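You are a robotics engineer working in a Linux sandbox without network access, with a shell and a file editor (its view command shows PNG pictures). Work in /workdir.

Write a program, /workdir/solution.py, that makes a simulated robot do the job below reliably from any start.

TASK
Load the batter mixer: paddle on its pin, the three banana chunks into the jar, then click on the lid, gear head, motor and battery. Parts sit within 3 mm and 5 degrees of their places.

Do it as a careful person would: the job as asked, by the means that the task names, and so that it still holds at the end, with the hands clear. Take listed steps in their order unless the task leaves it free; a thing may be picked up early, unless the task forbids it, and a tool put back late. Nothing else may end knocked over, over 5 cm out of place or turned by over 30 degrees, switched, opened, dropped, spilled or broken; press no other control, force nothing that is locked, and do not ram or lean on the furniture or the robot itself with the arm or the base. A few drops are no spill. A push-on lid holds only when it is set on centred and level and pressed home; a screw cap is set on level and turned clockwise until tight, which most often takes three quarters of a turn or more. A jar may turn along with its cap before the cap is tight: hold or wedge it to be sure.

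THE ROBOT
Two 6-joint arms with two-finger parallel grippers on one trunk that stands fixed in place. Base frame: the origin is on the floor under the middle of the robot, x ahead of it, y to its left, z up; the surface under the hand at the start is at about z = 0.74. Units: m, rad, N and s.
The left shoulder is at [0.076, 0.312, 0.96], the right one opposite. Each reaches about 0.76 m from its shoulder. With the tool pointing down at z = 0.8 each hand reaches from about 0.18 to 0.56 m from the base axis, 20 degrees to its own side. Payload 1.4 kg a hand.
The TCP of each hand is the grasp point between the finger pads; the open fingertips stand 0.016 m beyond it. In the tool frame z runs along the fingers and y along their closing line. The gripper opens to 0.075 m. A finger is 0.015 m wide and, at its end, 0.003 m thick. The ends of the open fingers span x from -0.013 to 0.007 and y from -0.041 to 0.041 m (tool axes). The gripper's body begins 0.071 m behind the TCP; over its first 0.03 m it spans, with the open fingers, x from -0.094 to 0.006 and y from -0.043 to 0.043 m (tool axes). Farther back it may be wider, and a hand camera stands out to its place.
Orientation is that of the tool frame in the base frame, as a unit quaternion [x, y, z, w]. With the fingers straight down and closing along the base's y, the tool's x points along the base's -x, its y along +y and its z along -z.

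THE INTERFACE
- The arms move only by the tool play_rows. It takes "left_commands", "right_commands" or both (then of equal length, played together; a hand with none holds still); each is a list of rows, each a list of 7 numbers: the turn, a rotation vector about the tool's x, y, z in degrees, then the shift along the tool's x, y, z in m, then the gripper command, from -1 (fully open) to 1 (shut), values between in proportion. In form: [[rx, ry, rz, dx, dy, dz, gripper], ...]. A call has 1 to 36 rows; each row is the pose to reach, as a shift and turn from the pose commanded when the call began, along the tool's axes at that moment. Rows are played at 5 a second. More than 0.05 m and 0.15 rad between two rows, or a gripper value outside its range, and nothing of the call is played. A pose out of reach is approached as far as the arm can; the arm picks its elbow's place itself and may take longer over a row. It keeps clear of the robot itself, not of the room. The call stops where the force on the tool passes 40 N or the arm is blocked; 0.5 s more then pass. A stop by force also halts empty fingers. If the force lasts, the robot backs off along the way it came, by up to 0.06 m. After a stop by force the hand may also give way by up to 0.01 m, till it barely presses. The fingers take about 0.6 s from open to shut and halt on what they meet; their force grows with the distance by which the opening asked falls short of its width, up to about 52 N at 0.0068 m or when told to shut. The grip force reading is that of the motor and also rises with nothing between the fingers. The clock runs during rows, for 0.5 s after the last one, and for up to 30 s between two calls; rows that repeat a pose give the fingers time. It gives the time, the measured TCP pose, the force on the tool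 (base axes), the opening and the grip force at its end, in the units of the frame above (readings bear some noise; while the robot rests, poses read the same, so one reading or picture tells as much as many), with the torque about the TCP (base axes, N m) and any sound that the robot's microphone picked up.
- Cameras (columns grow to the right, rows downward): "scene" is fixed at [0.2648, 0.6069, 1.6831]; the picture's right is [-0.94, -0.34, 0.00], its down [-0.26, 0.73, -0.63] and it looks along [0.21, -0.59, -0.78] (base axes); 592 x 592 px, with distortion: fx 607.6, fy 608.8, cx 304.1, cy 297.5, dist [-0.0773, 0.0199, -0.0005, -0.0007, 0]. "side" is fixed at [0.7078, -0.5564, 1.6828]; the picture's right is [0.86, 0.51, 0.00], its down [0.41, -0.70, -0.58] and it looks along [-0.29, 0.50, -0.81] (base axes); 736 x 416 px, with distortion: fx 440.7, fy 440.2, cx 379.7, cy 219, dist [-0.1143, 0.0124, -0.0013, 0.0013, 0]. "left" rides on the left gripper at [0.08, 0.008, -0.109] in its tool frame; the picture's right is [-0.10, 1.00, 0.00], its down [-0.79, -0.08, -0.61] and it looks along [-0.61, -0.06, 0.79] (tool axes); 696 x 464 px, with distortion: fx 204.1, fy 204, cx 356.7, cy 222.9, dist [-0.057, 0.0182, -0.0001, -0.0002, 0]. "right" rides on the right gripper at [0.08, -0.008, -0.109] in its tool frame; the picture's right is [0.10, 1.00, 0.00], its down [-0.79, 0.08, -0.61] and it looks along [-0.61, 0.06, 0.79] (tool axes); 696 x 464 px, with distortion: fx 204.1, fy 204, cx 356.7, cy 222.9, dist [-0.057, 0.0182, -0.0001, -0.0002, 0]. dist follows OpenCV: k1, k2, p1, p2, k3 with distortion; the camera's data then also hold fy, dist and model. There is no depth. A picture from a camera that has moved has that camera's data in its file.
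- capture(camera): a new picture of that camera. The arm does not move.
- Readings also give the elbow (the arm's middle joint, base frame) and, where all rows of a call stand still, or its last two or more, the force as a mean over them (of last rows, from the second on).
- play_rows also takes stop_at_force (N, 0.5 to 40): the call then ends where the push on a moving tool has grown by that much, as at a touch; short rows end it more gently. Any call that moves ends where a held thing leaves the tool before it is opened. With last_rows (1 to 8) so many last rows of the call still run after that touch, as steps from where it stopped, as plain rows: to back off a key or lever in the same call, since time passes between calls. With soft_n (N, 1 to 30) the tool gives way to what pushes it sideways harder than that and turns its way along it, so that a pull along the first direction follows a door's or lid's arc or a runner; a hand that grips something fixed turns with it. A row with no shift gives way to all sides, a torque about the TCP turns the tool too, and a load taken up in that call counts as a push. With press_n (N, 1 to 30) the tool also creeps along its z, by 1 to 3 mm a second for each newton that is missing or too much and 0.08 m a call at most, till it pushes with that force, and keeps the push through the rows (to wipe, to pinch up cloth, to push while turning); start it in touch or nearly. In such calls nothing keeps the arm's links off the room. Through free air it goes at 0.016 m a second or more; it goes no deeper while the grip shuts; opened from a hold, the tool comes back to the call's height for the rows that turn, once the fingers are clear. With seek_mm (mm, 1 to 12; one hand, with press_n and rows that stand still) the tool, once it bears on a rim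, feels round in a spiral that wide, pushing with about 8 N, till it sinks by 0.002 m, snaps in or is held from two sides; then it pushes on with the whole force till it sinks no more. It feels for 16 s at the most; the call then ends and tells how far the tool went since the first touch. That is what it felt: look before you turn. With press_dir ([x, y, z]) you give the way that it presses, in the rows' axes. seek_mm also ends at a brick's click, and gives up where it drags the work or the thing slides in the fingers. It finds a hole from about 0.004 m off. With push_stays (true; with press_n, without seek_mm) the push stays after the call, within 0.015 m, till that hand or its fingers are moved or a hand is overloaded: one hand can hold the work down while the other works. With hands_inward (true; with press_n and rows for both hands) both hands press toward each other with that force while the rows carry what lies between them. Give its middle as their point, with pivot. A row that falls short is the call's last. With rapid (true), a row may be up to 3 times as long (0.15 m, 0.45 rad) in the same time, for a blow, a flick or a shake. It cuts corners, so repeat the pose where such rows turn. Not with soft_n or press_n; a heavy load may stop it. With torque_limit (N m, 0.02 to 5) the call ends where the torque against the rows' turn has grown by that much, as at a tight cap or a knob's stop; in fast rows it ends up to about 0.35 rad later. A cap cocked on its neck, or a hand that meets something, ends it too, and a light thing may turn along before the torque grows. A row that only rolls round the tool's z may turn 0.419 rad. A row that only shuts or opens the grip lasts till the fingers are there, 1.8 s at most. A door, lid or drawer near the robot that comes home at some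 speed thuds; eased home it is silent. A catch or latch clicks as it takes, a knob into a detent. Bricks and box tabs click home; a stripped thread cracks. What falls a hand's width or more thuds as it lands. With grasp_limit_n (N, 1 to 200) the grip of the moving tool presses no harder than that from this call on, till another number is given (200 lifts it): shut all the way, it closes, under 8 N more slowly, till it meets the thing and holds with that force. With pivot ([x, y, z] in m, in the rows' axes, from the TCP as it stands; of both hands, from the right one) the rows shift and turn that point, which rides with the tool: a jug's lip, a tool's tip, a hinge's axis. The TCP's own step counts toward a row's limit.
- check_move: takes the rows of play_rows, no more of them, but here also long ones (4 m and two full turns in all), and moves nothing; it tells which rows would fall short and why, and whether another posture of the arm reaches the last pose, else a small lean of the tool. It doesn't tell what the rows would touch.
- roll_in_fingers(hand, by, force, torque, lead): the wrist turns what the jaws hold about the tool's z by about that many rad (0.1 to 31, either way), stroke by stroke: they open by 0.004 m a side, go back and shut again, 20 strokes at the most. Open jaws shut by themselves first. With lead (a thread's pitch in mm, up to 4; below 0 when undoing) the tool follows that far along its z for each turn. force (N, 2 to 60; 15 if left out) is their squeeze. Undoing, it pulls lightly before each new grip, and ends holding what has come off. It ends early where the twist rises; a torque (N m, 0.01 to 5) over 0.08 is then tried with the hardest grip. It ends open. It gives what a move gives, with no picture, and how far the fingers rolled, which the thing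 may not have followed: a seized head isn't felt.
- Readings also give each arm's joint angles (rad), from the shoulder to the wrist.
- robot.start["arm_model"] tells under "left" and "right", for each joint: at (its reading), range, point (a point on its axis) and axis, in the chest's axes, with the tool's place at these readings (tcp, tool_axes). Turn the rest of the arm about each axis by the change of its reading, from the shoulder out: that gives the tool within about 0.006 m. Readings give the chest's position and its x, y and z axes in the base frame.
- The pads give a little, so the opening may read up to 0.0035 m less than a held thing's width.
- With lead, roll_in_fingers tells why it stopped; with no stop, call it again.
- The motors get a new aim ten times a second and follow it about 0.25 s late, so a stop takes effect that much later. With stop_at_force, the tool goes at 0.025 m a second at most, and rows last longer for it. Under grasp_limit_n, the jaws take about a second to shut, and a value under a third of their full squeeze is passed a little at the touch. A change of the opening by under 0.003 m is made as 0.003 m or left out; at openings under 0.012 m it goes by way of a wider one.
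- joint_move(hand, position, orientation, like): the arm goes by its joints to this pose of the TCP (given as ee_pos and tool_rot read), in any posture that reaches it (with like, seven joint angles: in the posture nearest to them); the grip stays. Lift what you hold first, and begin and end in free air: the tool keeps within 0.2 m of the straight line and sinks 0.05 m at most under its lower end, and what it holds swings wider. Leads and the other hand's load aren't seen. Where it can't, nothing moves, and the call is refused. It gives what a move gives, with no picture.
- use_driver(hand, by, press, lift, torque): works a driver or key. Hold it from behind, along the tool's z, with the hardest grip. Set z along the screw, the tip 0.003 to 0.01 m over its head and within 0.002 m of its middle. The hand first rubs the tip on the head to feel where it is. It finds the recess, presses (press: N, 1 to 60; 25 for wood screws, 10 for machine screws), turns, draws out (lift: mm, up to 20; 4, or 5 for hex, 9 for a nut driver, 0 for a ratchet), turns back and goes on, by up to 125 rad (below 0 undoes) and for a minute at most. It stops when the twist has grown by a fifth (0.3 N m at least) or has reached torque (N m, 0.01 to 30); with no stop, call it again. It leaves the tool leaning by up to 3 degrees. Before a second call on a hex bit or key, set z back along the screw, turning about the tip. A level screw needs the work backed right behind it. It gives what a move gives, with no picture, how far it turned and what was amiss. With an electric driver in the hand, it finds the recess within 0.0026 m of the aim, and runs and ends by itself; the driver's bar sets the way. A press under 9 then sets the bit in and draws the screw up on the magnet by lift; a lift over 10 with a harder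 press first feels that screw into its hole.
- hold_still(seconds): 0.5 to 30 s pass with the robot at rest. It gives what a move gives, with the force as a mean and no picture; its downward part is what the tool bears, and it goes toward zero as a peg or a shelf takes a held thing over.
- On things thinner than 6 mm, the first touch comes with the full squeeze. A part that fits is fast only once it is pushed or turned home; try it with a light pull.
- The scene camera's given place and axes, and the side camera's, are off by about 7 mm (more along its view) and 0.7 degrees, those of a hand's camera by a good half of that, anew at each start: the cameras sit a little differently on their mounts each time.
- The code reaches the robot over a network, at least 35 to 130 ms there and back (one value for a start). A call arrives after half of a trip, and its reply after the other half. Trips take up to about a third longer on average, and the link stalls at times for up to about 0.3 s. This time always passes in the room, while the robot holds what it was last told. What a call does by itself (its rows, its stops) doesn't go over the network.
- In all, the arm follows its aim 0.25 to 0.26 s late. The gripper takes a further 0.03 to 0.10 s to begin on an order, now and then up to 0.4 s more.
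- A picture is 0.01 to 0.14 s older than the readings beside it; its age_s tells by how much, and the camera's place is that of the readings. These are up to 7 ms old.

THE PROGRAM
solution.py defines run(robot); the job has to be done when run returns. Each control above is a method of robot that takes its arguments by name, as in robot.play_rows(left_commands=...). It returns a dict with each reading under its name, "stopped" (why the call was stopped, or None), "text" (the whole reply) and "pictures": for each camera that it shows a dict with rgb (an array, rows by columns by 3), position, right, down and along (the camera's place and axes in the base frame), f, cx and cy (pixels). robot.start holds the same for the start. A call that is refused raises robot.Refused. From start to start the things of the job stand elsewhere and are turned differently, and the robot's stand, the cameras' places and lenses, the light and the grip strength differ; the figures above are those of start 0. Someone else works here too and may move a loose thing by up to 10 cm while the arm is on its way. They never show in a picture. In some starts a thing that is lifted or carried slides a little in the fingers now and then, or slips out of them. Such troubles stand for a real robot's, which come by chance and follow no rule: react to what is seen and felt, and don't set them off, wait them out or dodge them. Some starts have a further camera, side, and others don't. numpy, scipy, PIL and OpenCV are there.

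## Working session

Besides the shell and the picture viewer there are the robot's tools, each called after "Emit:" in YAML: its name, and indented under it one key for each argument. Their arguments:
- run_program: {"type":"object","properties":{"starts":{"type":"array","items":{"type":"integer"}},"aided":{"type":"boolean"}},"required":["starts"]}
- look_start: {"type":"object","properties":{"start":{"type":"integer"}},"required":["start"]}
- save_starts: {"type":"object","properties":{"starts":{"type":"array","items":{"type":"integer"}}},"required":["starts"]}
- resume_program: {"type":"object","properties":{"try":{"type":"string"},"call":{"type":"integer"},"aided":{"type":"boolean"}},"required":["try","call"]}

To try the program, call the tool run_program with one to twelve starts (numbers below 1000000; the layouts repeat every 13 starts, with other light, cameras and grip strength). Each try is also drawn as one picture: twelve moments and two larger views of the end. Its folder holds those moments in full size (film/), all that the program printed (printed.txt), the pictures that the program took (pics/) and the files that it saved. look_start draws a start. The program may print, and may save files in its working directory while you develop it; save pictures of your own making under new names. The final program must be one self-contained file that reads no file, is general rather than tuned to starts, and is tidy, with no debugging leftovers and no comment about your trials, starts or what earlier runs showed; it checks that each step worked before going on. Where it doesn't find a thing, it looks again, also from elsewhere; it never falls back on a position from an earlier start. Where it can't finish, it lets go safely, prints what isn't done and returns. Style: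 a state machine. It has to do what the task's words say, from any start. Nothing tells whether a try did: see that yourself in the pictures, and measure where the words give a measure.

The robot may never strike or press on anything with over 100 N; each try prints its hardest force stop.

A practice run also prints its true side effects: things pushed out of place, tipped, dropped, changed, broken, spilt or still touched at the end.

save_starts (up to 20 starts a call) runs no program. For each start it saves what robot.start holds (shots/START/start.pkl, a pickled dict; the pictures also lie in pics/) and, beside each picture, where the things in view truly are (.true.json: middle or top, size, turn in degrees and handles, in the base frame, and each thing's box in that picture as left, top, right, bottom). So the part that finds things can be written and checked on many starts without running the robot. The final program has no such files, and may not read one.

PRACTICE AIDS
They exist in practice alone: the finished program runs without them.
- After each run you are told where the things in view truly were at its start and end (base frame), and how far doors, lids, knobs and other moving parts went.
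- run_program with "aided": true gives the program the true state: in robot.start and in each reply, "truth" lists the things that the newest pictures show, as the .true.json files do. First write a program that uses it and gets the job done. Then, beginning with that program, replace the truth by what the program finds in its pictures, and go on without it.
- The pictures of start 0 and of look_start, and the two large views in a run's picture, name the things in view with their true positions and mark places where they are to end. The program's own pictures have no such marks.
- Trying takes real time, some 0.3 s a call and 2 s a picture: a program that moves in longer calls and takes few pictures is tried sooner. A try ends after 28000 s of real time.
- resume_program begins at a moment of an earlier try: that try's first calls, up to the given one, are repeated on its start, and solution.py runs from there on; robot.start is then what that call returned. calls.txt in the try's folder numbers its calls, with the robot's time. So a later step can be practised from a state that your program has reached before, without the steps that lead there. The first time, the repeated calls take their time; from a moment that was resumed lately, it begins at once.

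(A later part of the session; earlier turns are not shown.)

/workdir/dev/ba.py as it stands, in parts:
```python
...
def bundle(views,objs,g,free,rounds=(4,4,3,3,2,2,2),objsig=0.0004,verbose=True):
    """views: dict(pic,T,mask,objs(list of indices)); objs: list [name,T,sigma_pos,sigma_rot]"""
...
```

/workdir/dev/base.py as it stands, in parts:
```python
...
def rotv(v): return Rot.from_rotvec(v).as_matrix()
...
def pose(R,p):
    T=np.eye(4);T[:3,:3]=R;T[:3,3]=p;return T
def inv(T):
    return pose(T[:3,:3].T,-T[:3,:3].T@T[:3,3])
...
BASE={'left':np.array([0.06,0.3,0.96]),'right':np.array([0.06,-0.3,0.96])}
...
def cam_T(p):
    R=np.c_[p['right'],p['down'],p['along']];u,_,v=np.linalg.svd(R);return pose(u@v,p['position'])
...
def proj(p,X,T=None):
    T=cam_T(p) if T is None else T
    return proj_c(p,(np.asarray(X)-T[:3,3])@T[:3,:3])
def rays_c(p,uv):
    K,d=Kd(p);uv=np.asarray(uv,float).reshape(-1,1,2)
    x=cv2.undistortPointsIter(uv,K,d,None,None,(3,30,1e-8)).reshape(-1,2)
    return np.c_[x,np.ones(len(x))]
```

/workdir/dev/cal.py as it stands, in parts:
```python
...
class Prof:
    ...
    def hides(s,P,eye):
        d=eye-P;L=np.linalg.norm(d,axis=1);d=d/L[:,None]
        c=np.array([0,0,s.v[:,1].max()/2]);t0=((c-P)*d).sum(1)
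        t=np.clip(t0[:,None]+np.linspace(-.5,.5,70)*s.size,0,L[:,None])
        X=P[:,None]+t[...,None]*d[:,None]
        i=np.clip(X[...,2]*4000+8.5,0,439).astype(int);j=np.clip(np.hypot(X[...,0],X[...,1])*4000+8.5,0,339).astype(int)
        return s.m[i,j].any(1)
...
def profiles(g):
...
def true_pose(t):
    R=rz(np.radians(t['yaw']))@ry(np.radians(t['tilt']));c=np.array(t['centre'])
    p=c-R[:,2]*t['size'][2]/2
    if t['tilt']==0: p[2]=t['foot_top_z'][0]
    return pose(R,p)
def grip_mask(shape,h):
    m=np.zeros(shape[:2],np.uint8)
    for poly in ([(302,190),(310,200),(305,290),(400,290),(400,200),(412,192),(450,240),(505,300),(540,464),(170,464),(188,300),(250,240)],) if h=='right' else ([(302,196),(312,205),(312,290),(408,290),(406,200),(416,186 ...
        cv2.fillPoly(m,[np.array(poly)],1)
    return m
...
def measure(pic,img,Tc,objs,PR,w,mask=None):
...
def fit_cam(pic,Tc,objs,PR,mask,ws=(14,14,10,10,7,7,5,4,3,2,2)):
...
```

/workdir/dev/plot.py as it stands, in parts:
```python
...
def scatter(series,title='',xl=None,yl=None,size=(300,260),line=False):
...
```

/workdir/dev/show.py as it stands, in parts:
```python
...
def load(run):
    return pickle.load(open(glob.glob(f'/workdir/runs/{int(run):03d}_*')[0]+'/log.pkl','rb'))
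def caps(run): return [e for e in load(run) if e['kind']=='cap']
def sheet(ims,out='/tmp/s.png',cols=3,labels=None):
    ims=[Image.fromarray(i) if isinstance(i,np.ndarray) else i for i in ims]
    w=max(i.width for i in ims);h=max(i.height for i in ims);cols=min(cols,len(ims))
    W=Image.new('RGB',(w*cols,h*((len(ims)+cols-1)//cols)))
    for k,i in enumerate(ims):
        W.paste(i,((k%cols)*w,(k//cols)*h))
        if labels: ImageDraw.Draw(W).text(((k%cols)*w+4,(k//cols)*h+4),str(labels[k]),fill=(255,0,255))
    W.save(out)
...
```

View /tmp/s.png

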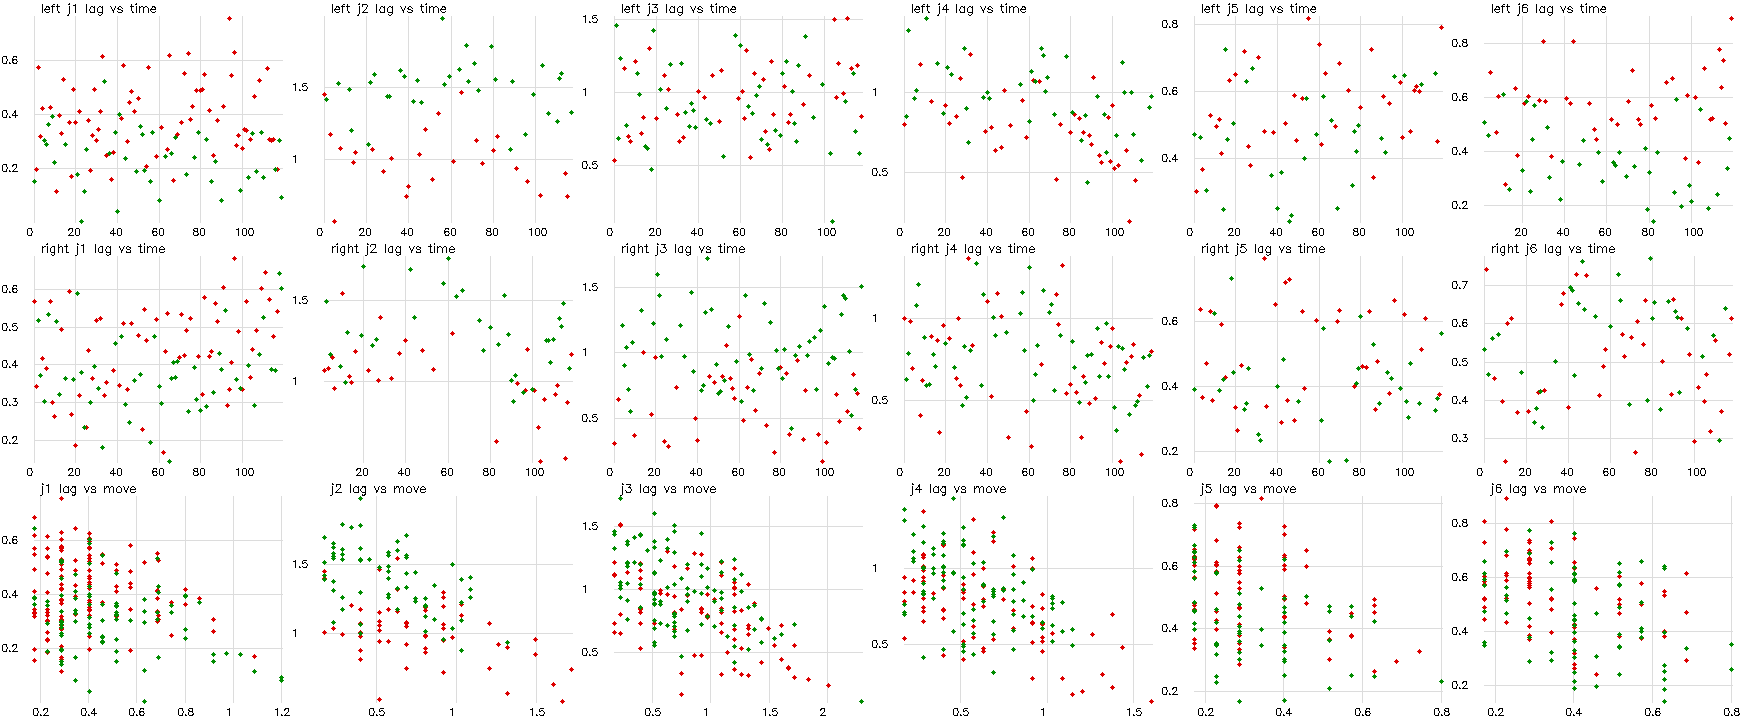

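```bash
cd /workdir/dev; cat > k1.py <<'E'
# fit true camera poses of the saved start pictures (offline ground truth)
from cal import *
import json,os,sys
g=pickle.load(open('ba4.pkl','rb'))[0];PR=profiles(g)
def things(i):
    th={}
    for c in('scene','side','left','right'):
        f=f'/workdir/shots/{i}/pics/000_{c}.true.json'
        if os.path.exists(f):
            for t in json.load(open(f))['things']: th[t['name'],tuple(t['centre'])]=t
    return list(th.values())
def coarse(pic,T,objs,mask,R=26):
    img=cv2.GaussianBlur(pic['rgb'].astype(np.float32),(0,0),1.2)
    ms=measure(pic,img,T,objs,PR,1,mask)
    if not ms: return None
    uv=np.concatenate([m['uv'] for m in ms]);n=np.concatenate([m['n'] for m in ms])
    gx=cv2.Sobel(img,-1,1,0)/8;gy=cv2.Sobel(img,-1,0,1)/8
    s=np.mgrid[-R:R+1:1.5,-R:R+1:1.5].reshape(2,-1).T;X=(uv[None]+s[:,None]).astype(np.float32)
    a=cv2.remap(gx,X,None,1);b=cv2.remap(gy,X,None,1)
    gn=np.linalg.norm(a*n[:,:1]+b*n[:,1:],axis=2);gt=np.linalg.norm(b*n[:,:1]-a*n[:,1:],axis=2)
    sc=((gn-gt)/(gn+gt+6)).mean(1);d=s[sc.argmax()]
    r=rays_c(pic,[uv.mean(0),uv.mean(0)+d]);r/=np.linalg.norm(r,axis=1)[:,None]
    return T@pose(rotv(np.cross(r[1],r[0])),[0,0,0])
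if __name__=='__main__':
  out=pickle.load(open('k1.pkl','rb')) if os.path.exists('k1.pkl') else {}
  for i in sorted(map(int,os.listdir('/workdir/shots'))):
    s=pickle.load(open(f'/workdir/shots/{i}/start.pkl','rb'));objs=[(t['name'],true_pose(t)) for t in things(i) if t['name'] in PR]
    for c,pic in s['pictures'].items():
        if (i,c) in out: continue
        mask=grip_mask(pic['rgb'].shape,c) if c in BASE else None
        T=coarse(pic,cam_T(pic),objs,mask)
        if T is None: continue
        try: T,e=fit_cam(pic,T,objs,PR,mask,ws=(5,4,3,2,2))
        except Exception: continue
        out[i,c]=(T,e)
  pickle.dump(out,open('k1.pkl','wb'))
  print(np.round(sorted(e for T,e in out.values()),2))
E
time python3 k1.py
cat > k2.py <<'E'
from k1 import *
from plot import *
cams=pickle.load(open('k1.pkl','rb'))
S={'orange':[('battery pack',23.4,8,28),('battery pack',(11,17),36,36)],'teal':[('splash lid',(50.5,54),10.5,10.5),('splash lid',20,14,30),('motor unit',23.5,29,50)],
 'dark':[('gear head',25.6,5,23),('mixer jar',(54,56),4,4)],'white':[('motor unit',23.5,4,19),('motor unit',23.5,60,72),('mixing paddle',8,20,64)],
 'banana':[('banana chunk',(0,10),26,26),('banana chunk',14.5,5,21)],'blue':[('banana saucer',(58,70),9,9)]}
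rng=np.random.default_rng(0);data=[]
for (i,c),(T,e) in cams.items():
    if e>.3: continue
    s=pickle.load(open(f'/workdir/shots/{i}/start.pkl','rb'));pic=s['pictures'][c];th=things(i);objs=[(t['name'],true_pose(t)) for t in th if t['name'] in PR]
    H,W=pic['rgb'].shape[:2];mask=grip_mask((H,W),c) if c in BASE else np.zeros((H,W),np.uint8)
    ms=measure(pic,pic['rgb'].astype(np.float32),T,objs,PR,2,mask)
    good={m['k'] for m in ms if (m['w']*(np.linalg.norm(m['to']-m['uv'],axis=1)<.8)).mean()>.55}
    def sample(Wp):
        keep=np.ones(len(Wp),bool)
        for n2,T2 in objs: keep&=~PR[n2].hides((Wp-T2[:3,3])@T2[:3,:3],(inv(T2)@T)[:3,3])
        uv=np.round(proj(pic,Wp,T)).astype(int);keep&=(uv>0).all(1)&(uv[:,0]<W)&(uv[:,1]<H);uv=uv[keep];uv=uv[mask[uv[:,1],uv[:,0]]==0]
        return pic['rgb'][uv[:,1],uv[:,0]]
    d={}
    for cl,L in S.items():
        v=[]
        for name,r,z0,z1 in L:
            for k,(n,To) in enumerate(objs):
                if n!=name or k not in good: continue
                eye=(inv(To)@T)[:3,3];a=np.arctan2(eye[1],eye[0])+rng.uniform(-1,1,20)*(0.7 if np.isscalar(r) else 3.1);rr=(r if np.isscalar(r) else rng.uniform(*r,20))/1e3
                if np.isscalar(r) and np.hypot(*eye[:2])<.35*np.linalg.norm(eye): continue
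                v.append(sample(np.c_[rr*np.cos(a),rr*np.sin(a),rng.uniform(z0,z1,20)/1e3]@To[:3,:3].T+To[:3,3]))
        if v: d[cl]=np.concatenate(v)
    sa=[t for t in th if t['name']=='banana saucer'][0]['centre']
    d['board']=sample(np.c_[sa[0]+.017+rng.uniform(-.09,.09,200),sa[1]+rng.uniform(-.7,-.1,200),np.full(200,.754)])
    d['table']=sample(np.c_[rng.uniform(.25,.37,200),rng.uniform(-.4,.4,200),np.full(200,.74)])
    data.append((i,c,d))
pickle.dump(data,open('k2.pkl','wb'));print(len(data))
names=['orange','teal','blue','banana','white','dark','board','table']
def lg(x): return np.log(x+6.)
ims=[]
for norm in(0,1):
  F={n:[] for n in names}
  for i,c,d in data:
    w=np.concatenate([d['board'],d['table']])
    if len(w)<50: continue
    ref=np.median(lg(w),0)*norm
    for n in names:
        if n in d and len(d[n]): F[n].append((lg(d[n])-ref)[rng.integers(0,len(d[n]),5)])
  F={n:np.concatenate(v) for n,v in F.items()}
  ims.append(scatter([(F[n][:,0]-F[n][:,1],F[n][:,1]-F[n][:,2]) for n in names],'r-g vs g-b',xl=(-1.1,.9),yl=(-.9,1.6),size=(800,560)))
  ims.append(scatter([(F[n][:,0]-F[n][:,2],F[n][:,1]) for n in names],'r-b vs g',xl=(-1.5,2),size=(800,560)))
sheet(ims,cols=2)
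E
python3 k2.py
```

```text
[0.13 0.13 0.13 0.13 0.14 0.14 0.15 0.15 0.15 0.15 0.16 0.16 0.16 0.16
 0.16 0.16 0.16 0.16 0.16 0.16 0.16 0.16 0.17 0.17 0.17 0.17 0.17 0.17
 0.17 0.17 0.18 0.18 0.18 0.18 0.18 0.18 0.18 0.18 0.18 0.18 0.18 0.18
 0.19 0.19 0.19 0.19 0.19 0.19 0.19 0.19 0.19 0.19 0.19 0.19 0.19 0.19
 0.19 0.2  0.2  0.2  0.2  0.2  0.2  0.2  0.2  0.2  0.21 0.21 0.21 0.21
 0.21 0.21 0.21 0.21 0.21 0.21 0.21 0.21 0.21 0.22 0.22 0.22 0.22 0.22
 0.22 0.23 0.23 0.23 0.23 0.23 0.23 0.23 0.24 0.24 0.24 0.24 0.25 0.25
 0.27 0.27 0.29 0.29 0.29 0.31 0.31 0.31 0.34 0.34 0.34 0.34 0.35 0.35
 0.35 0.35 0.36 0.37 0.38 0.38 0.39 0.39 0.4  0.41 0.46 0.47 0.47 0.47
 0.48 0.48 0.49 0.49 0.5  0.5 ]
103
real	0m33.594s
user	0m32.172s
sys	0m2.266s
```

View /tmp/s.png

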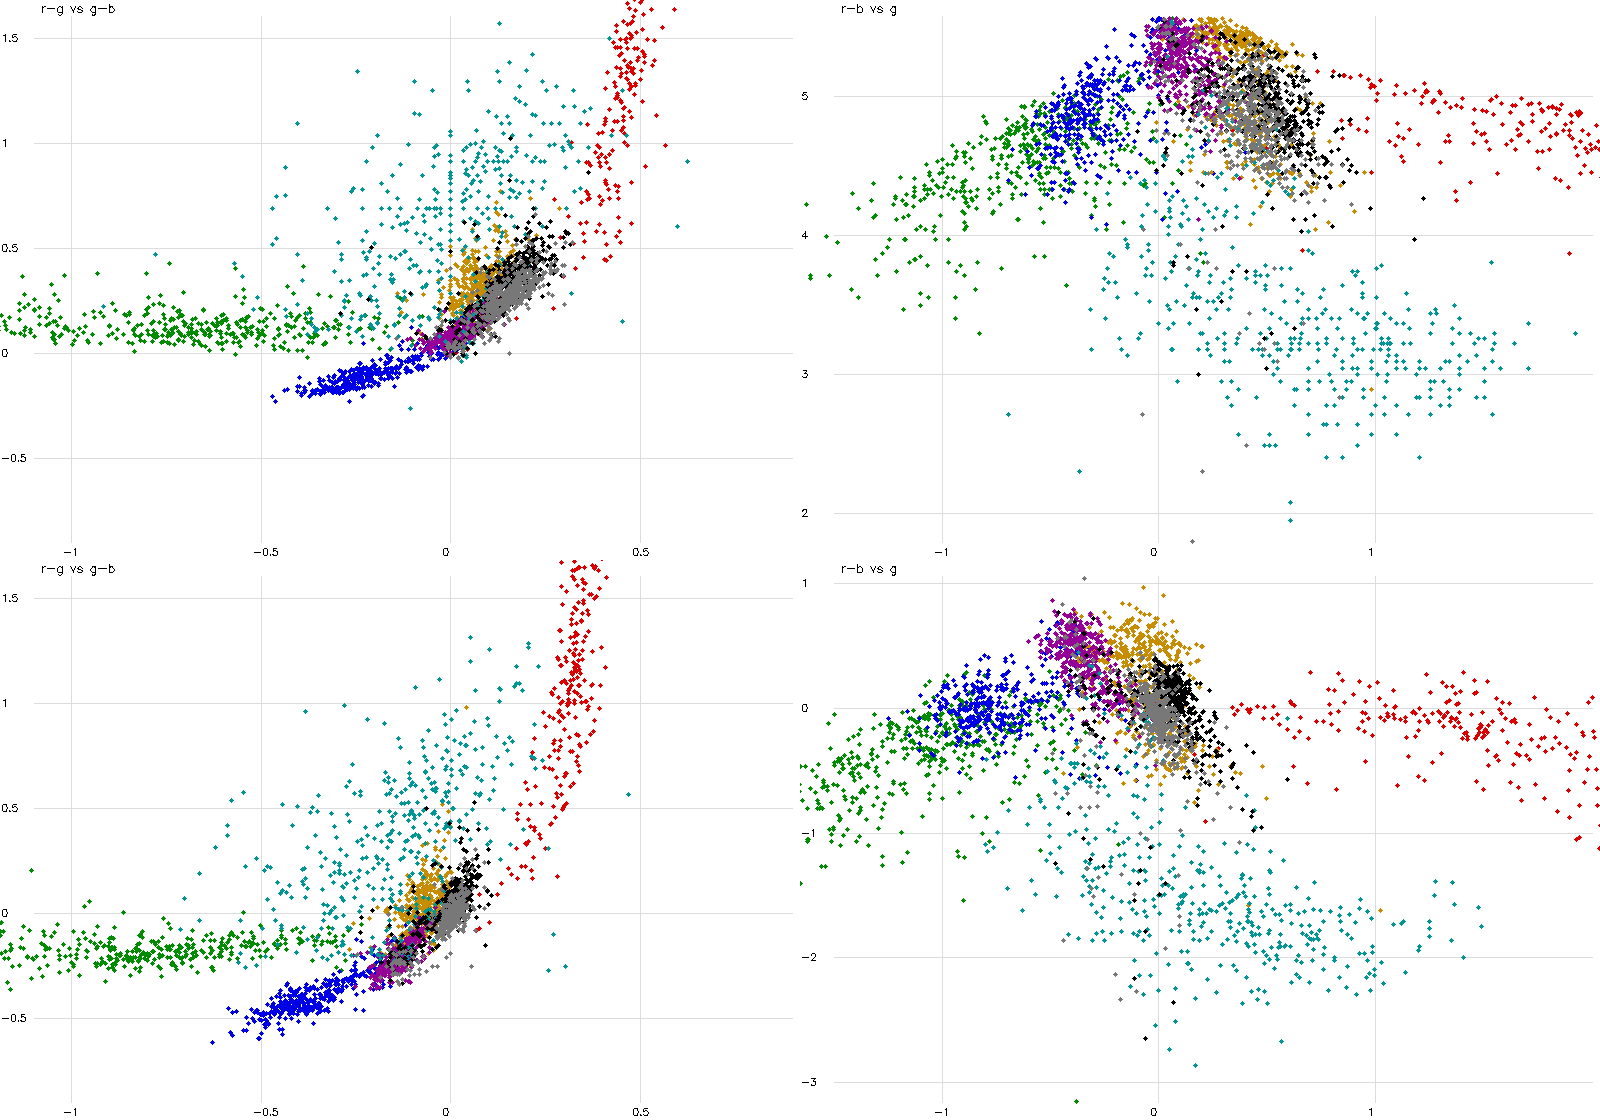

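```bash
cd /workdir/dev; cat > c3.py <<'E'
from ba import *
g0,objs0,cams=pickle.load(open('ba4.pkl','rb'));c=caps(4)
import json,copy
th=json.load(open('/workdir/shots/0/pics/000_scene.true.json'))['things']
for gam in (1,1.5,2.2):
    views=[]
    for i in range(24):
        pic=dict(c[i]['r']['pictures'][c[i]['cam']]);pic['rgb']=255*(pic['rgb']/255.)**gam
        views.append(dict(pic=pic,T=cams[i],mask=grip_mask((464,696),c[i]['cam'])))
    objs=[[t['name'],true_pose(t),[3e-4,3e-4,1e-5] if t['tilt']==0 else 4e-4,1e-5 if t['tilt']==0 else 5e-3] for t in th if t['name'] in profiles(G)]
    print(gam);g=bundle(views,objs,dict(g0),[k for k in G if k not in('g_sd','g_sr','b_sd','b_sr','m_sd','l_rp')],rounds=(3,2,2,2),verbose=False)
    pickle.dump((g,objs,[v['T'] for v in views]),open(f'ba4_{gam}.pkl','wb'))
E
python3 c3.py
```

```text
1
g_r=25.63(0.1) g_z1=25.03(0.4) g_r2=23.13(0.1) g_z2=31.49(0.2) g_r3=11.94(0.1) g_z3=40.29(0.3) g_r4=10.00(0.3) g_h=43.30(0.3) l_z0=6.39(0.1) l_r=56.68(0.1) l_z1=10.64(0.1) l_r1=48.12(0.1) l_z1b=10.04(0.1) l_rh=19.84(0.0) l_zh=9.91(0.1) l_h=33.04(0.1) l_rb=5.96(0.1) b_r=23.41(0.0) b_z1=31.28(0.3) b_z2=33.58(0.2) b_r2=19.71(0.2) b_h=35.71(0.1) b_r3=7.80(0.1) m_sr=12.19(0.1) m_r=23.48(0.1) m_z1=23.62(0.2) m_z2=54.87(0.2) m_z3=76.94(0.3) m_r4=21.44(1.3) m_z4=78.26(0.8) m_r5=14.51(1.1) m_z5=85.56(1.2) m_r6=12.13(1.1) m_h=86.97(0.9) j_r=57.80(0.1) j_z1=3.90(0.2) j_r1=50.30(0.1) j_z1b=7.02(1.5) j_r2=53.52(0.1) j_r3=51.00(1.5) j_h=100.73(0.1) j_ro=47.61(0.1) j_zo=24.46(0.1) j_rb=8.06(0.2) j_zb=26.45(0.3) j_rp=2.99(0.1) j_zp=59.54(0.3) p_r=8.10(0.0) p_z1=69.03(0.2) p_r2=4.83(0.1) p_z2=87.50(0.7) p_r3=3.03(0.4) p_h=91.14(0.3) c_r=14.59(0.0) c_h=25.98(0.1) s_r=75.10(0.1) s_h=11.28(0.1)
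mixer jar [-0.2 -0.8 -0. ]; mixing paddle [0.5 0.1 0. ]; banana chunk [0.3 0.2 0. ]; banana chunk [-0.2  0.1  0. ]; banana chunk [-0.2 -0.3  0. ]; splash lid [ 0.   0.1 -0. ]; gear head [-0.   0.2  0. ]; motor unit [0.7 0.4 0.5]; battery pack [-0.1 -0.1  0. ]; banana saucer [-0.3  0.2  0. ]; 
1.5
g_r=25.70(0.1) g_z1=25.15(0.4) g_r2=23.30(0.1) g_z2=31.51(0.2) g_r3=11.93(0.1) g_z3=40.17(0.4) g_r4=9.88(0.3) g_h=43.43(0.2) l_z0=6.55(0.1) l_r=56.74(0.1) l_z1=10.82(0.1) l_r1=48.07(0.1) l_z1b=10.15(0.1) l_rh=19.92(0.0) l_zh=9.97(0.1) l_h=33.10(0.1) l_rb=6.09(0.1) b_r=23.44(0.0) b_z1=31.33(0.3) b_z2=33.83(0.2) b_r2=19.72(0.2) b_h=35.84(0.1) b_r3=7.94(0.1) m_sr=12.34(0.1) m_r=23.43(0.1) m_z1=23.49(0.2) m_z2=55.14(0.2) m_z3=76.84(0.3) m_r4=21.38(1.3) m_z4=78.06(0.8) m_r5=14.35(1.2) m_z5=85.41(1.3) m_r6=12.16(1.1) m_h=87.12(0.9) j_r=57.95(0.1) j_z1=4.01(0.2) j_r1=50.22(0.1) j_z1b=7.03(1.5) j_r2=53.46(0.1) j_r3=51.00(1.5) j_h=100.88(0.1) j_ro=47.59(0.1) j_zo=24.60(0.1) j_rb=8.06(0.2) j_zb=26.49(0.3) j_rp=3.02(0.1) j_zp=59.72(0.3) p_r=8.05(0.0) p_z1=69.14(0.3) p_r2=4.87(0.1) p_z2=87.71(0.7) p_r3=3.00(0.4) p_h=91.42(0.3) c_r=14.56(0.0) c_h=26.08(0.1) s_r=75.03(0.1) s_h=11.58(0.1)
mixer jar [-0.3 -0.8 -0. ]; mixing paddle [0.4 0.2 0. ]; banana chunk [0.3 0.2 0. ]; banana chunk [-0.2  0.1  0. ]; banana chunk [-0.2 -0.3 -0. ]; splash lid [0.  0.1 0. ]; gear head [0.  0.1 0. ]; motor unit [0.6 0.4 0.6]; battery pack [-0.1 -0.1  0. ]; banana saucer [-0.3  0.2  0. ]; 
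2.2
g_r=25.81(0.1) g_z1=25.23(0.4) g_r2=23.50(0.2) g_z2=31.52(0.2) g_r3=11.84(0.1) g_z3=39.91(0.5) g_r4=9.83(0.3) g_h=43.52(0.2) l_z0=6.72(0.2) l_r=56.79(0.1) l_z1=11.00(0.1) l_r1=48.03(0.1) l_z1b=10.25(0.1) l_rh=20.00(0.0) l_zh=10.05(0.2) l_h=33.19(0.1) l_rb=6.22(0.1) b_r=23.46(0.0) b_z1=31.32(0.3) b_z2=33.97(0.2) b_r2=19.65(0.3) b_h=35.97(0.1) b_r3=8.14(0.1) m_sr=12.49(0.1) m_r=23.34(0.1) m_z1=23.35(0.2) m_z2=55.50(0.2) m_z3=76.75(0.3) m_r4=21.32(1.3) m_z4=77.87(0.8) m_r5=14.79(1.2) m_z5=85.75(1.3) m_r6=12.09(1.0) m_h=87.43(0.9) j_r=58.14(0.1) j_z1=4.17(0.2) j_r1=50.09(0.1) j_z1b=7.03(1.5) j_r2=53.47(0.1) j_r3=51.00(1.5) j_h=101.02(0.1) j_ro=47.57(0.1) j_zo=24.74(0.1) j_rb=8.08(0.2) j_zb=26.42(0.3) j_rp=3.04(0.1) j_zp=59.65(0.4) p_r=7.99(0.0) p_z1=69.36(0.3) p_r2=4.94(0.1) p_z2=87.78(0.6) p_r3=2.99(0.4) p_h=91.48(0.3) c_r=14.50(0.0) c_h=26.17(0.2) s_r=74.96(0.1) s_h=11.84(0.1)
mixer jar [-0.3 -0.7 -0. ]; mixing paddle [0.4 0.2 0. ]; banana chunk [0.3 0.2 0. ]; banana chunk [-0.1  0.1  0. ]; banana chunk [-0.1 -0.4 -0. ]; splash lid [0.  0.1 0. ]; gear head [0.  0.1 0. ]; motor unit [0.6 0.5 0.7]; battery pack [-0.1  0.   0. ]; banana saucer [-0.4  0.2  0. ]; 
```

```bash
cd /workdir; ls; ls dev runs; wc -l dev/*.py; cat dev/base.py dev/xp.py
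```

```text
dev
pics
runs
shots
solution.py
start0
dev:
ba.py
ba4.pkl
ba4_1.5.pkl
ba4_1.pkl
ba4_2.2.pkl
base.py
c1.py
c2.py
c3.py
cal.py
cams4.pkl
cams4b.pkl
e1.py
e2.py
e3.py
e4.py
g1.pkl
g1.py
k1.pkl
k1.py
k2.pkl
k2.py
plot.py
show.py
xp.py

runs:
003_start0
004_start0
005_start1
006_start1
007_start1
   51 dev/ba.py
   70 dev/base.py
   19 dev/c1.py
   31 dev/c2.py
   12 dev/c3.py
  126 dev/cal.py
   18 dev/e1.py
   37 dev/e2.py
   16 dev/e3.py
   29 dev/e4.py
   24 dev/g1.py
   37 dev/k1.py
   48 dev/k2.py
   16 dev/plot.py
   24 dev/show.py
   36 dev/xp.py
  594 total
import numpy as np
from scipy.spatial.transform import Rotation as Rot
import cv2
UP=np.array([0,0,1.0])
def unit(v):
    v=np.asarray(v,float); return v/np.linalg.norm(v)
def rotv(v): return Rot.from_rotvec(v).as_matrix()
def logr(R): return Rot.from_matrix(R).as_rotvec()
def pose(R,p):
    T=np.eye(4);T[:3,:3]=R;T[:3,3]=p;return T
def inv(T):
    return pose(T[:3,:3].T,-T[:3,:3].T@T[:3,3])
def rz(a): c,s=np.cos(a),np.sin(a); return np.array([[c,-s,0],[s,c,0],[0,0,1.]])
def ry(a): c,s=np.cos(a),np.sin(a); return np.array([[c,0,s],[0,1,0],[-s,0,c]])
def rx(a): c,s=np.cos(a),np.sin(a); return np.array([[1,0,0],[0,c,-s],[0,s,c]])
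BASE={'left':np.array([0.06,0.3,0.96]),'right':np.array([0.06,-0.3,0.96])}
SGN={'left':-1.0,'right':1.0}
LO=np.array([-2.583,-1.536,0.035,-1.536,0.035,-2.059]);HI=np.array([3.019,2.059,3.054,1.536,3.107,2.059])
TOOL0=np.array([[0,0,1.],[0,1,0],[-1,0,0]])
def chain(h,q):
    s=SGN[h]
    R1=rz(s*q[0]);p1=BASE[h]+R1@[0.02,0,0]
    R2=R1@ry(q[1]);p2=p1+R2@[0,0,0.264]
    R3=R2@ry(q[2]-np.pi/2);p3=p2+R3@[0.245,0,0.06]
    R4=R3@ry(q[3]);p4=p3+R4@[0.074,0,0]
    R5=R4@rz(-s*(q[4]-np.pi/2))
    R6=R5@rx(s*q[5])
    T=pose(R6@TOOL0,p4+R6@[0.1663,0,-0.044])
    pts=[BASE[h],p1,p2,p3,p4,p4]
    ax=[s*UP,R1[:,1],R1[:,1],R1[:,1],-s*R4[:,2],s*R5[:,0]]
    return T,pts,ax
def fk(h,q): return chain(h,q)[0]
def ik(h,T):
    s=SGN[h];R=T[:3,:3]
    w=T[:3,3]-0.044*R[:,0]-0.1663*R[:,2]-BASE[h]
    a=np.arctan2(w[1],w[0]);R1=rz(a)
    z=R1.T@R[:,2];w=R1.T@w
    yaw=np.arcsin(np.clip(z[1],-1,1));pitch=np.arctan2(-z[2],z[0])
    u=w[0]-0.02-0.074*np.cos(pitch);v=w[2]+0.074*np.sin(pitch)
    L1,L2=0.264,np.hypot(0.245,0.06);d=np.hypot(u,v)
    c=(d*d-L1*L1-L2*L2)/(2*L1*L2)
    if abs(c)>1: return None
    e=np.arccos(c)
    q2=np.arctan2(u,v)-np.arctan2(L2*np.sin(e),L1+L2*np.cos(e))
    q3=e+np.arctan2(0.06,0.245)
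    q4=pitch-(q2+q3-np.pi/2)
    q4=(q4+np.pi)%(2*np.pi)-np.pi
    R5=R1@ry(pitch)@rz(yaw)
    M=R5.T@R@TOOL0.T
    return np.array([s*a,q2,q3,q4,np.pi/2-s*yaw,s*np.arctan2(M[2,1],M[1,1])])
def ok(q,m=0.03): return q is not None and (q>LO+m).all() and (q<HI-m).all()
def tool_rot(heading,tilt,roll=0):
    """tool pointing down, pitched forward by tilt along heading, rolled about own z"""
    return rz(heading)@ry(-tilt)@np.diag([-1.,1,-1])@rz(roll)
def read_T(r,h): return pose(Rot.from_quat(r[h+'_tool_rot']).as_matrix(),r[h+'_ee_pos'])
def read_q(r,h): return np.array(r[h+'_joint angles'])[[0,1,3,4,5,6]]
def cam_T(p):
    R=np.c_[p['right'],p['down'],p['along']];u,_,v=np.linalg.svd(R);return pose(u@v,p['position'])
def Kd(p): return np.array([[p['f'],0,p['cx']],[0,p.get('fy',p['f']),p['cy']],[0,0,1.]]),np.array(p.get('dist',np.zeros(5)),float)
def proj_c(p,X):
    X=np.asarray(X,float);x=X[...,0]/X[...,2];y=X[...,1]/X[...,2]
    k1,k2,p1,p2,k3=p['dist'];r2=x*x+y*y;f=1+r2*(k1+r2*(k2+r2*k3))
    return np.stack([p['f']*(x*f+2*p1*x*y+p2*(r2+2*x*x))+p['cx'],p['fy']*(y*f+p1*(r2+2*y*y)+2*p2*x*y)+p['cy']],-1)
def proj(p,X,T=None):
    T=cam_T(p) if T is None else T
    return proj_c(p,(np.asarray(X)-T[:3,3])@T[:3,:3])
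def rays_c(p,uv):
    K,d=Kd(p);uv=np.asarray(uv,float).reshape(-1,1,2)
    x=cv2.undistortPointsIter(uv,K,d,None,None,(3,30,1e-8)).reshape(-1,2)
    return np.c_[x,np.ones(len(x))]
import pickle,time
LOG=[]
class Bot:
    def __init__(s,robot):
        s.r=robot;s.last=robot.start;s.cmd={h:read_T(robot.start,h) for h in BASE};s.g={h:-1.0 for h in BASE}
    def note(s,kind,r,**kw):
        s.last={**s.last,**r};LOG.append(dict(kind=kind,r=r,cmd={h:s.cmd[h].copy() for h in BASE},**kw));return r
    def rows(s,h,Ts,g=None,**kw):
        if g is not None: s.g[h]=g
        for i in range(0,len(Ts),36):
            C=s.cmd[h];rows=[]
            for T in Ts[i:i+36]:
                D=inv(C)@T;rows.append([*np.degrees(logr(D[:3,:3])).tolist(),*D[:3,3].tolist(),s.g[h]])
            r=s.r.play_rows(**{h+'_commands':rows},**kw);s.cmd[h]=Ts[i:i+36][-1].copy();s.note('rows',r,h=h)
            if r['stopped']: print('STOPPED',r['stopped']);break
        return r
    def go(s,h,T,g=None,step=0.03,ang=0.12,hold=0,**kw):
        C=s.cmd[h];w=logr(C[:3,:3].T@T[:3,:3]);d=T[:3,3]-C[:3,3]
        n=int(max(1,np.ceil(np.linalg.norm(d)/step),np.ceil(np.linalg.norm(w)/ang)))
        Ts=[pose(C[:3,:3]@rotv(w*k/n),C[:3,3]+d*k/n) for k in range(1,n+1)]+[T]*hold
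        return s.rows(h,Ts,g,**kw)
    def jm(s,h,T):
        r=s.r.joint_move(hand=h,position=T[:3,3].tolist(),orientation=Rot.from_matrix(T[:3,:3]).as_quat().tolist());s.cmd[h]=T.copy();return s.note('jm',r,h=h)
    def cap(s,c,tag=''):
        return s.note('cap',s.r.capture(camera=c),cam=c,tag=tag)
    def err(s,h):
        T=read_T(s.last,h);C=s.cmd[h];q=ik(h,C)
        return np.round((T[:3,3]-C[:3,3])*1000,1),np.round(np.degrees(logr(T[:3,:3]@C[:3,:3].T)),2),None if q is None else np.round(np.degrees(read_q(s.last,h)-q),2)
    def save(s): pickle.dump(LOG,open('log.pkl','wb'))
def truth(r,name):
    return [t for t in r['truth'] if t['name']==name]
def az(h,p): return np.arctan2(p[1]-BASE[h][1],p[0]-BASE[h][0])
def mount(h):
    s=1 if h=='left' else -1
    R=np.c_[[-.0975*s,.9952,0],[-.7865,-.0771*s,-.6128],[-.61,-.0598*s,.7902]];u,_,v=np.linalg.svd(R)
    return pose(u@v,[.08,.008*s,-.109])
```

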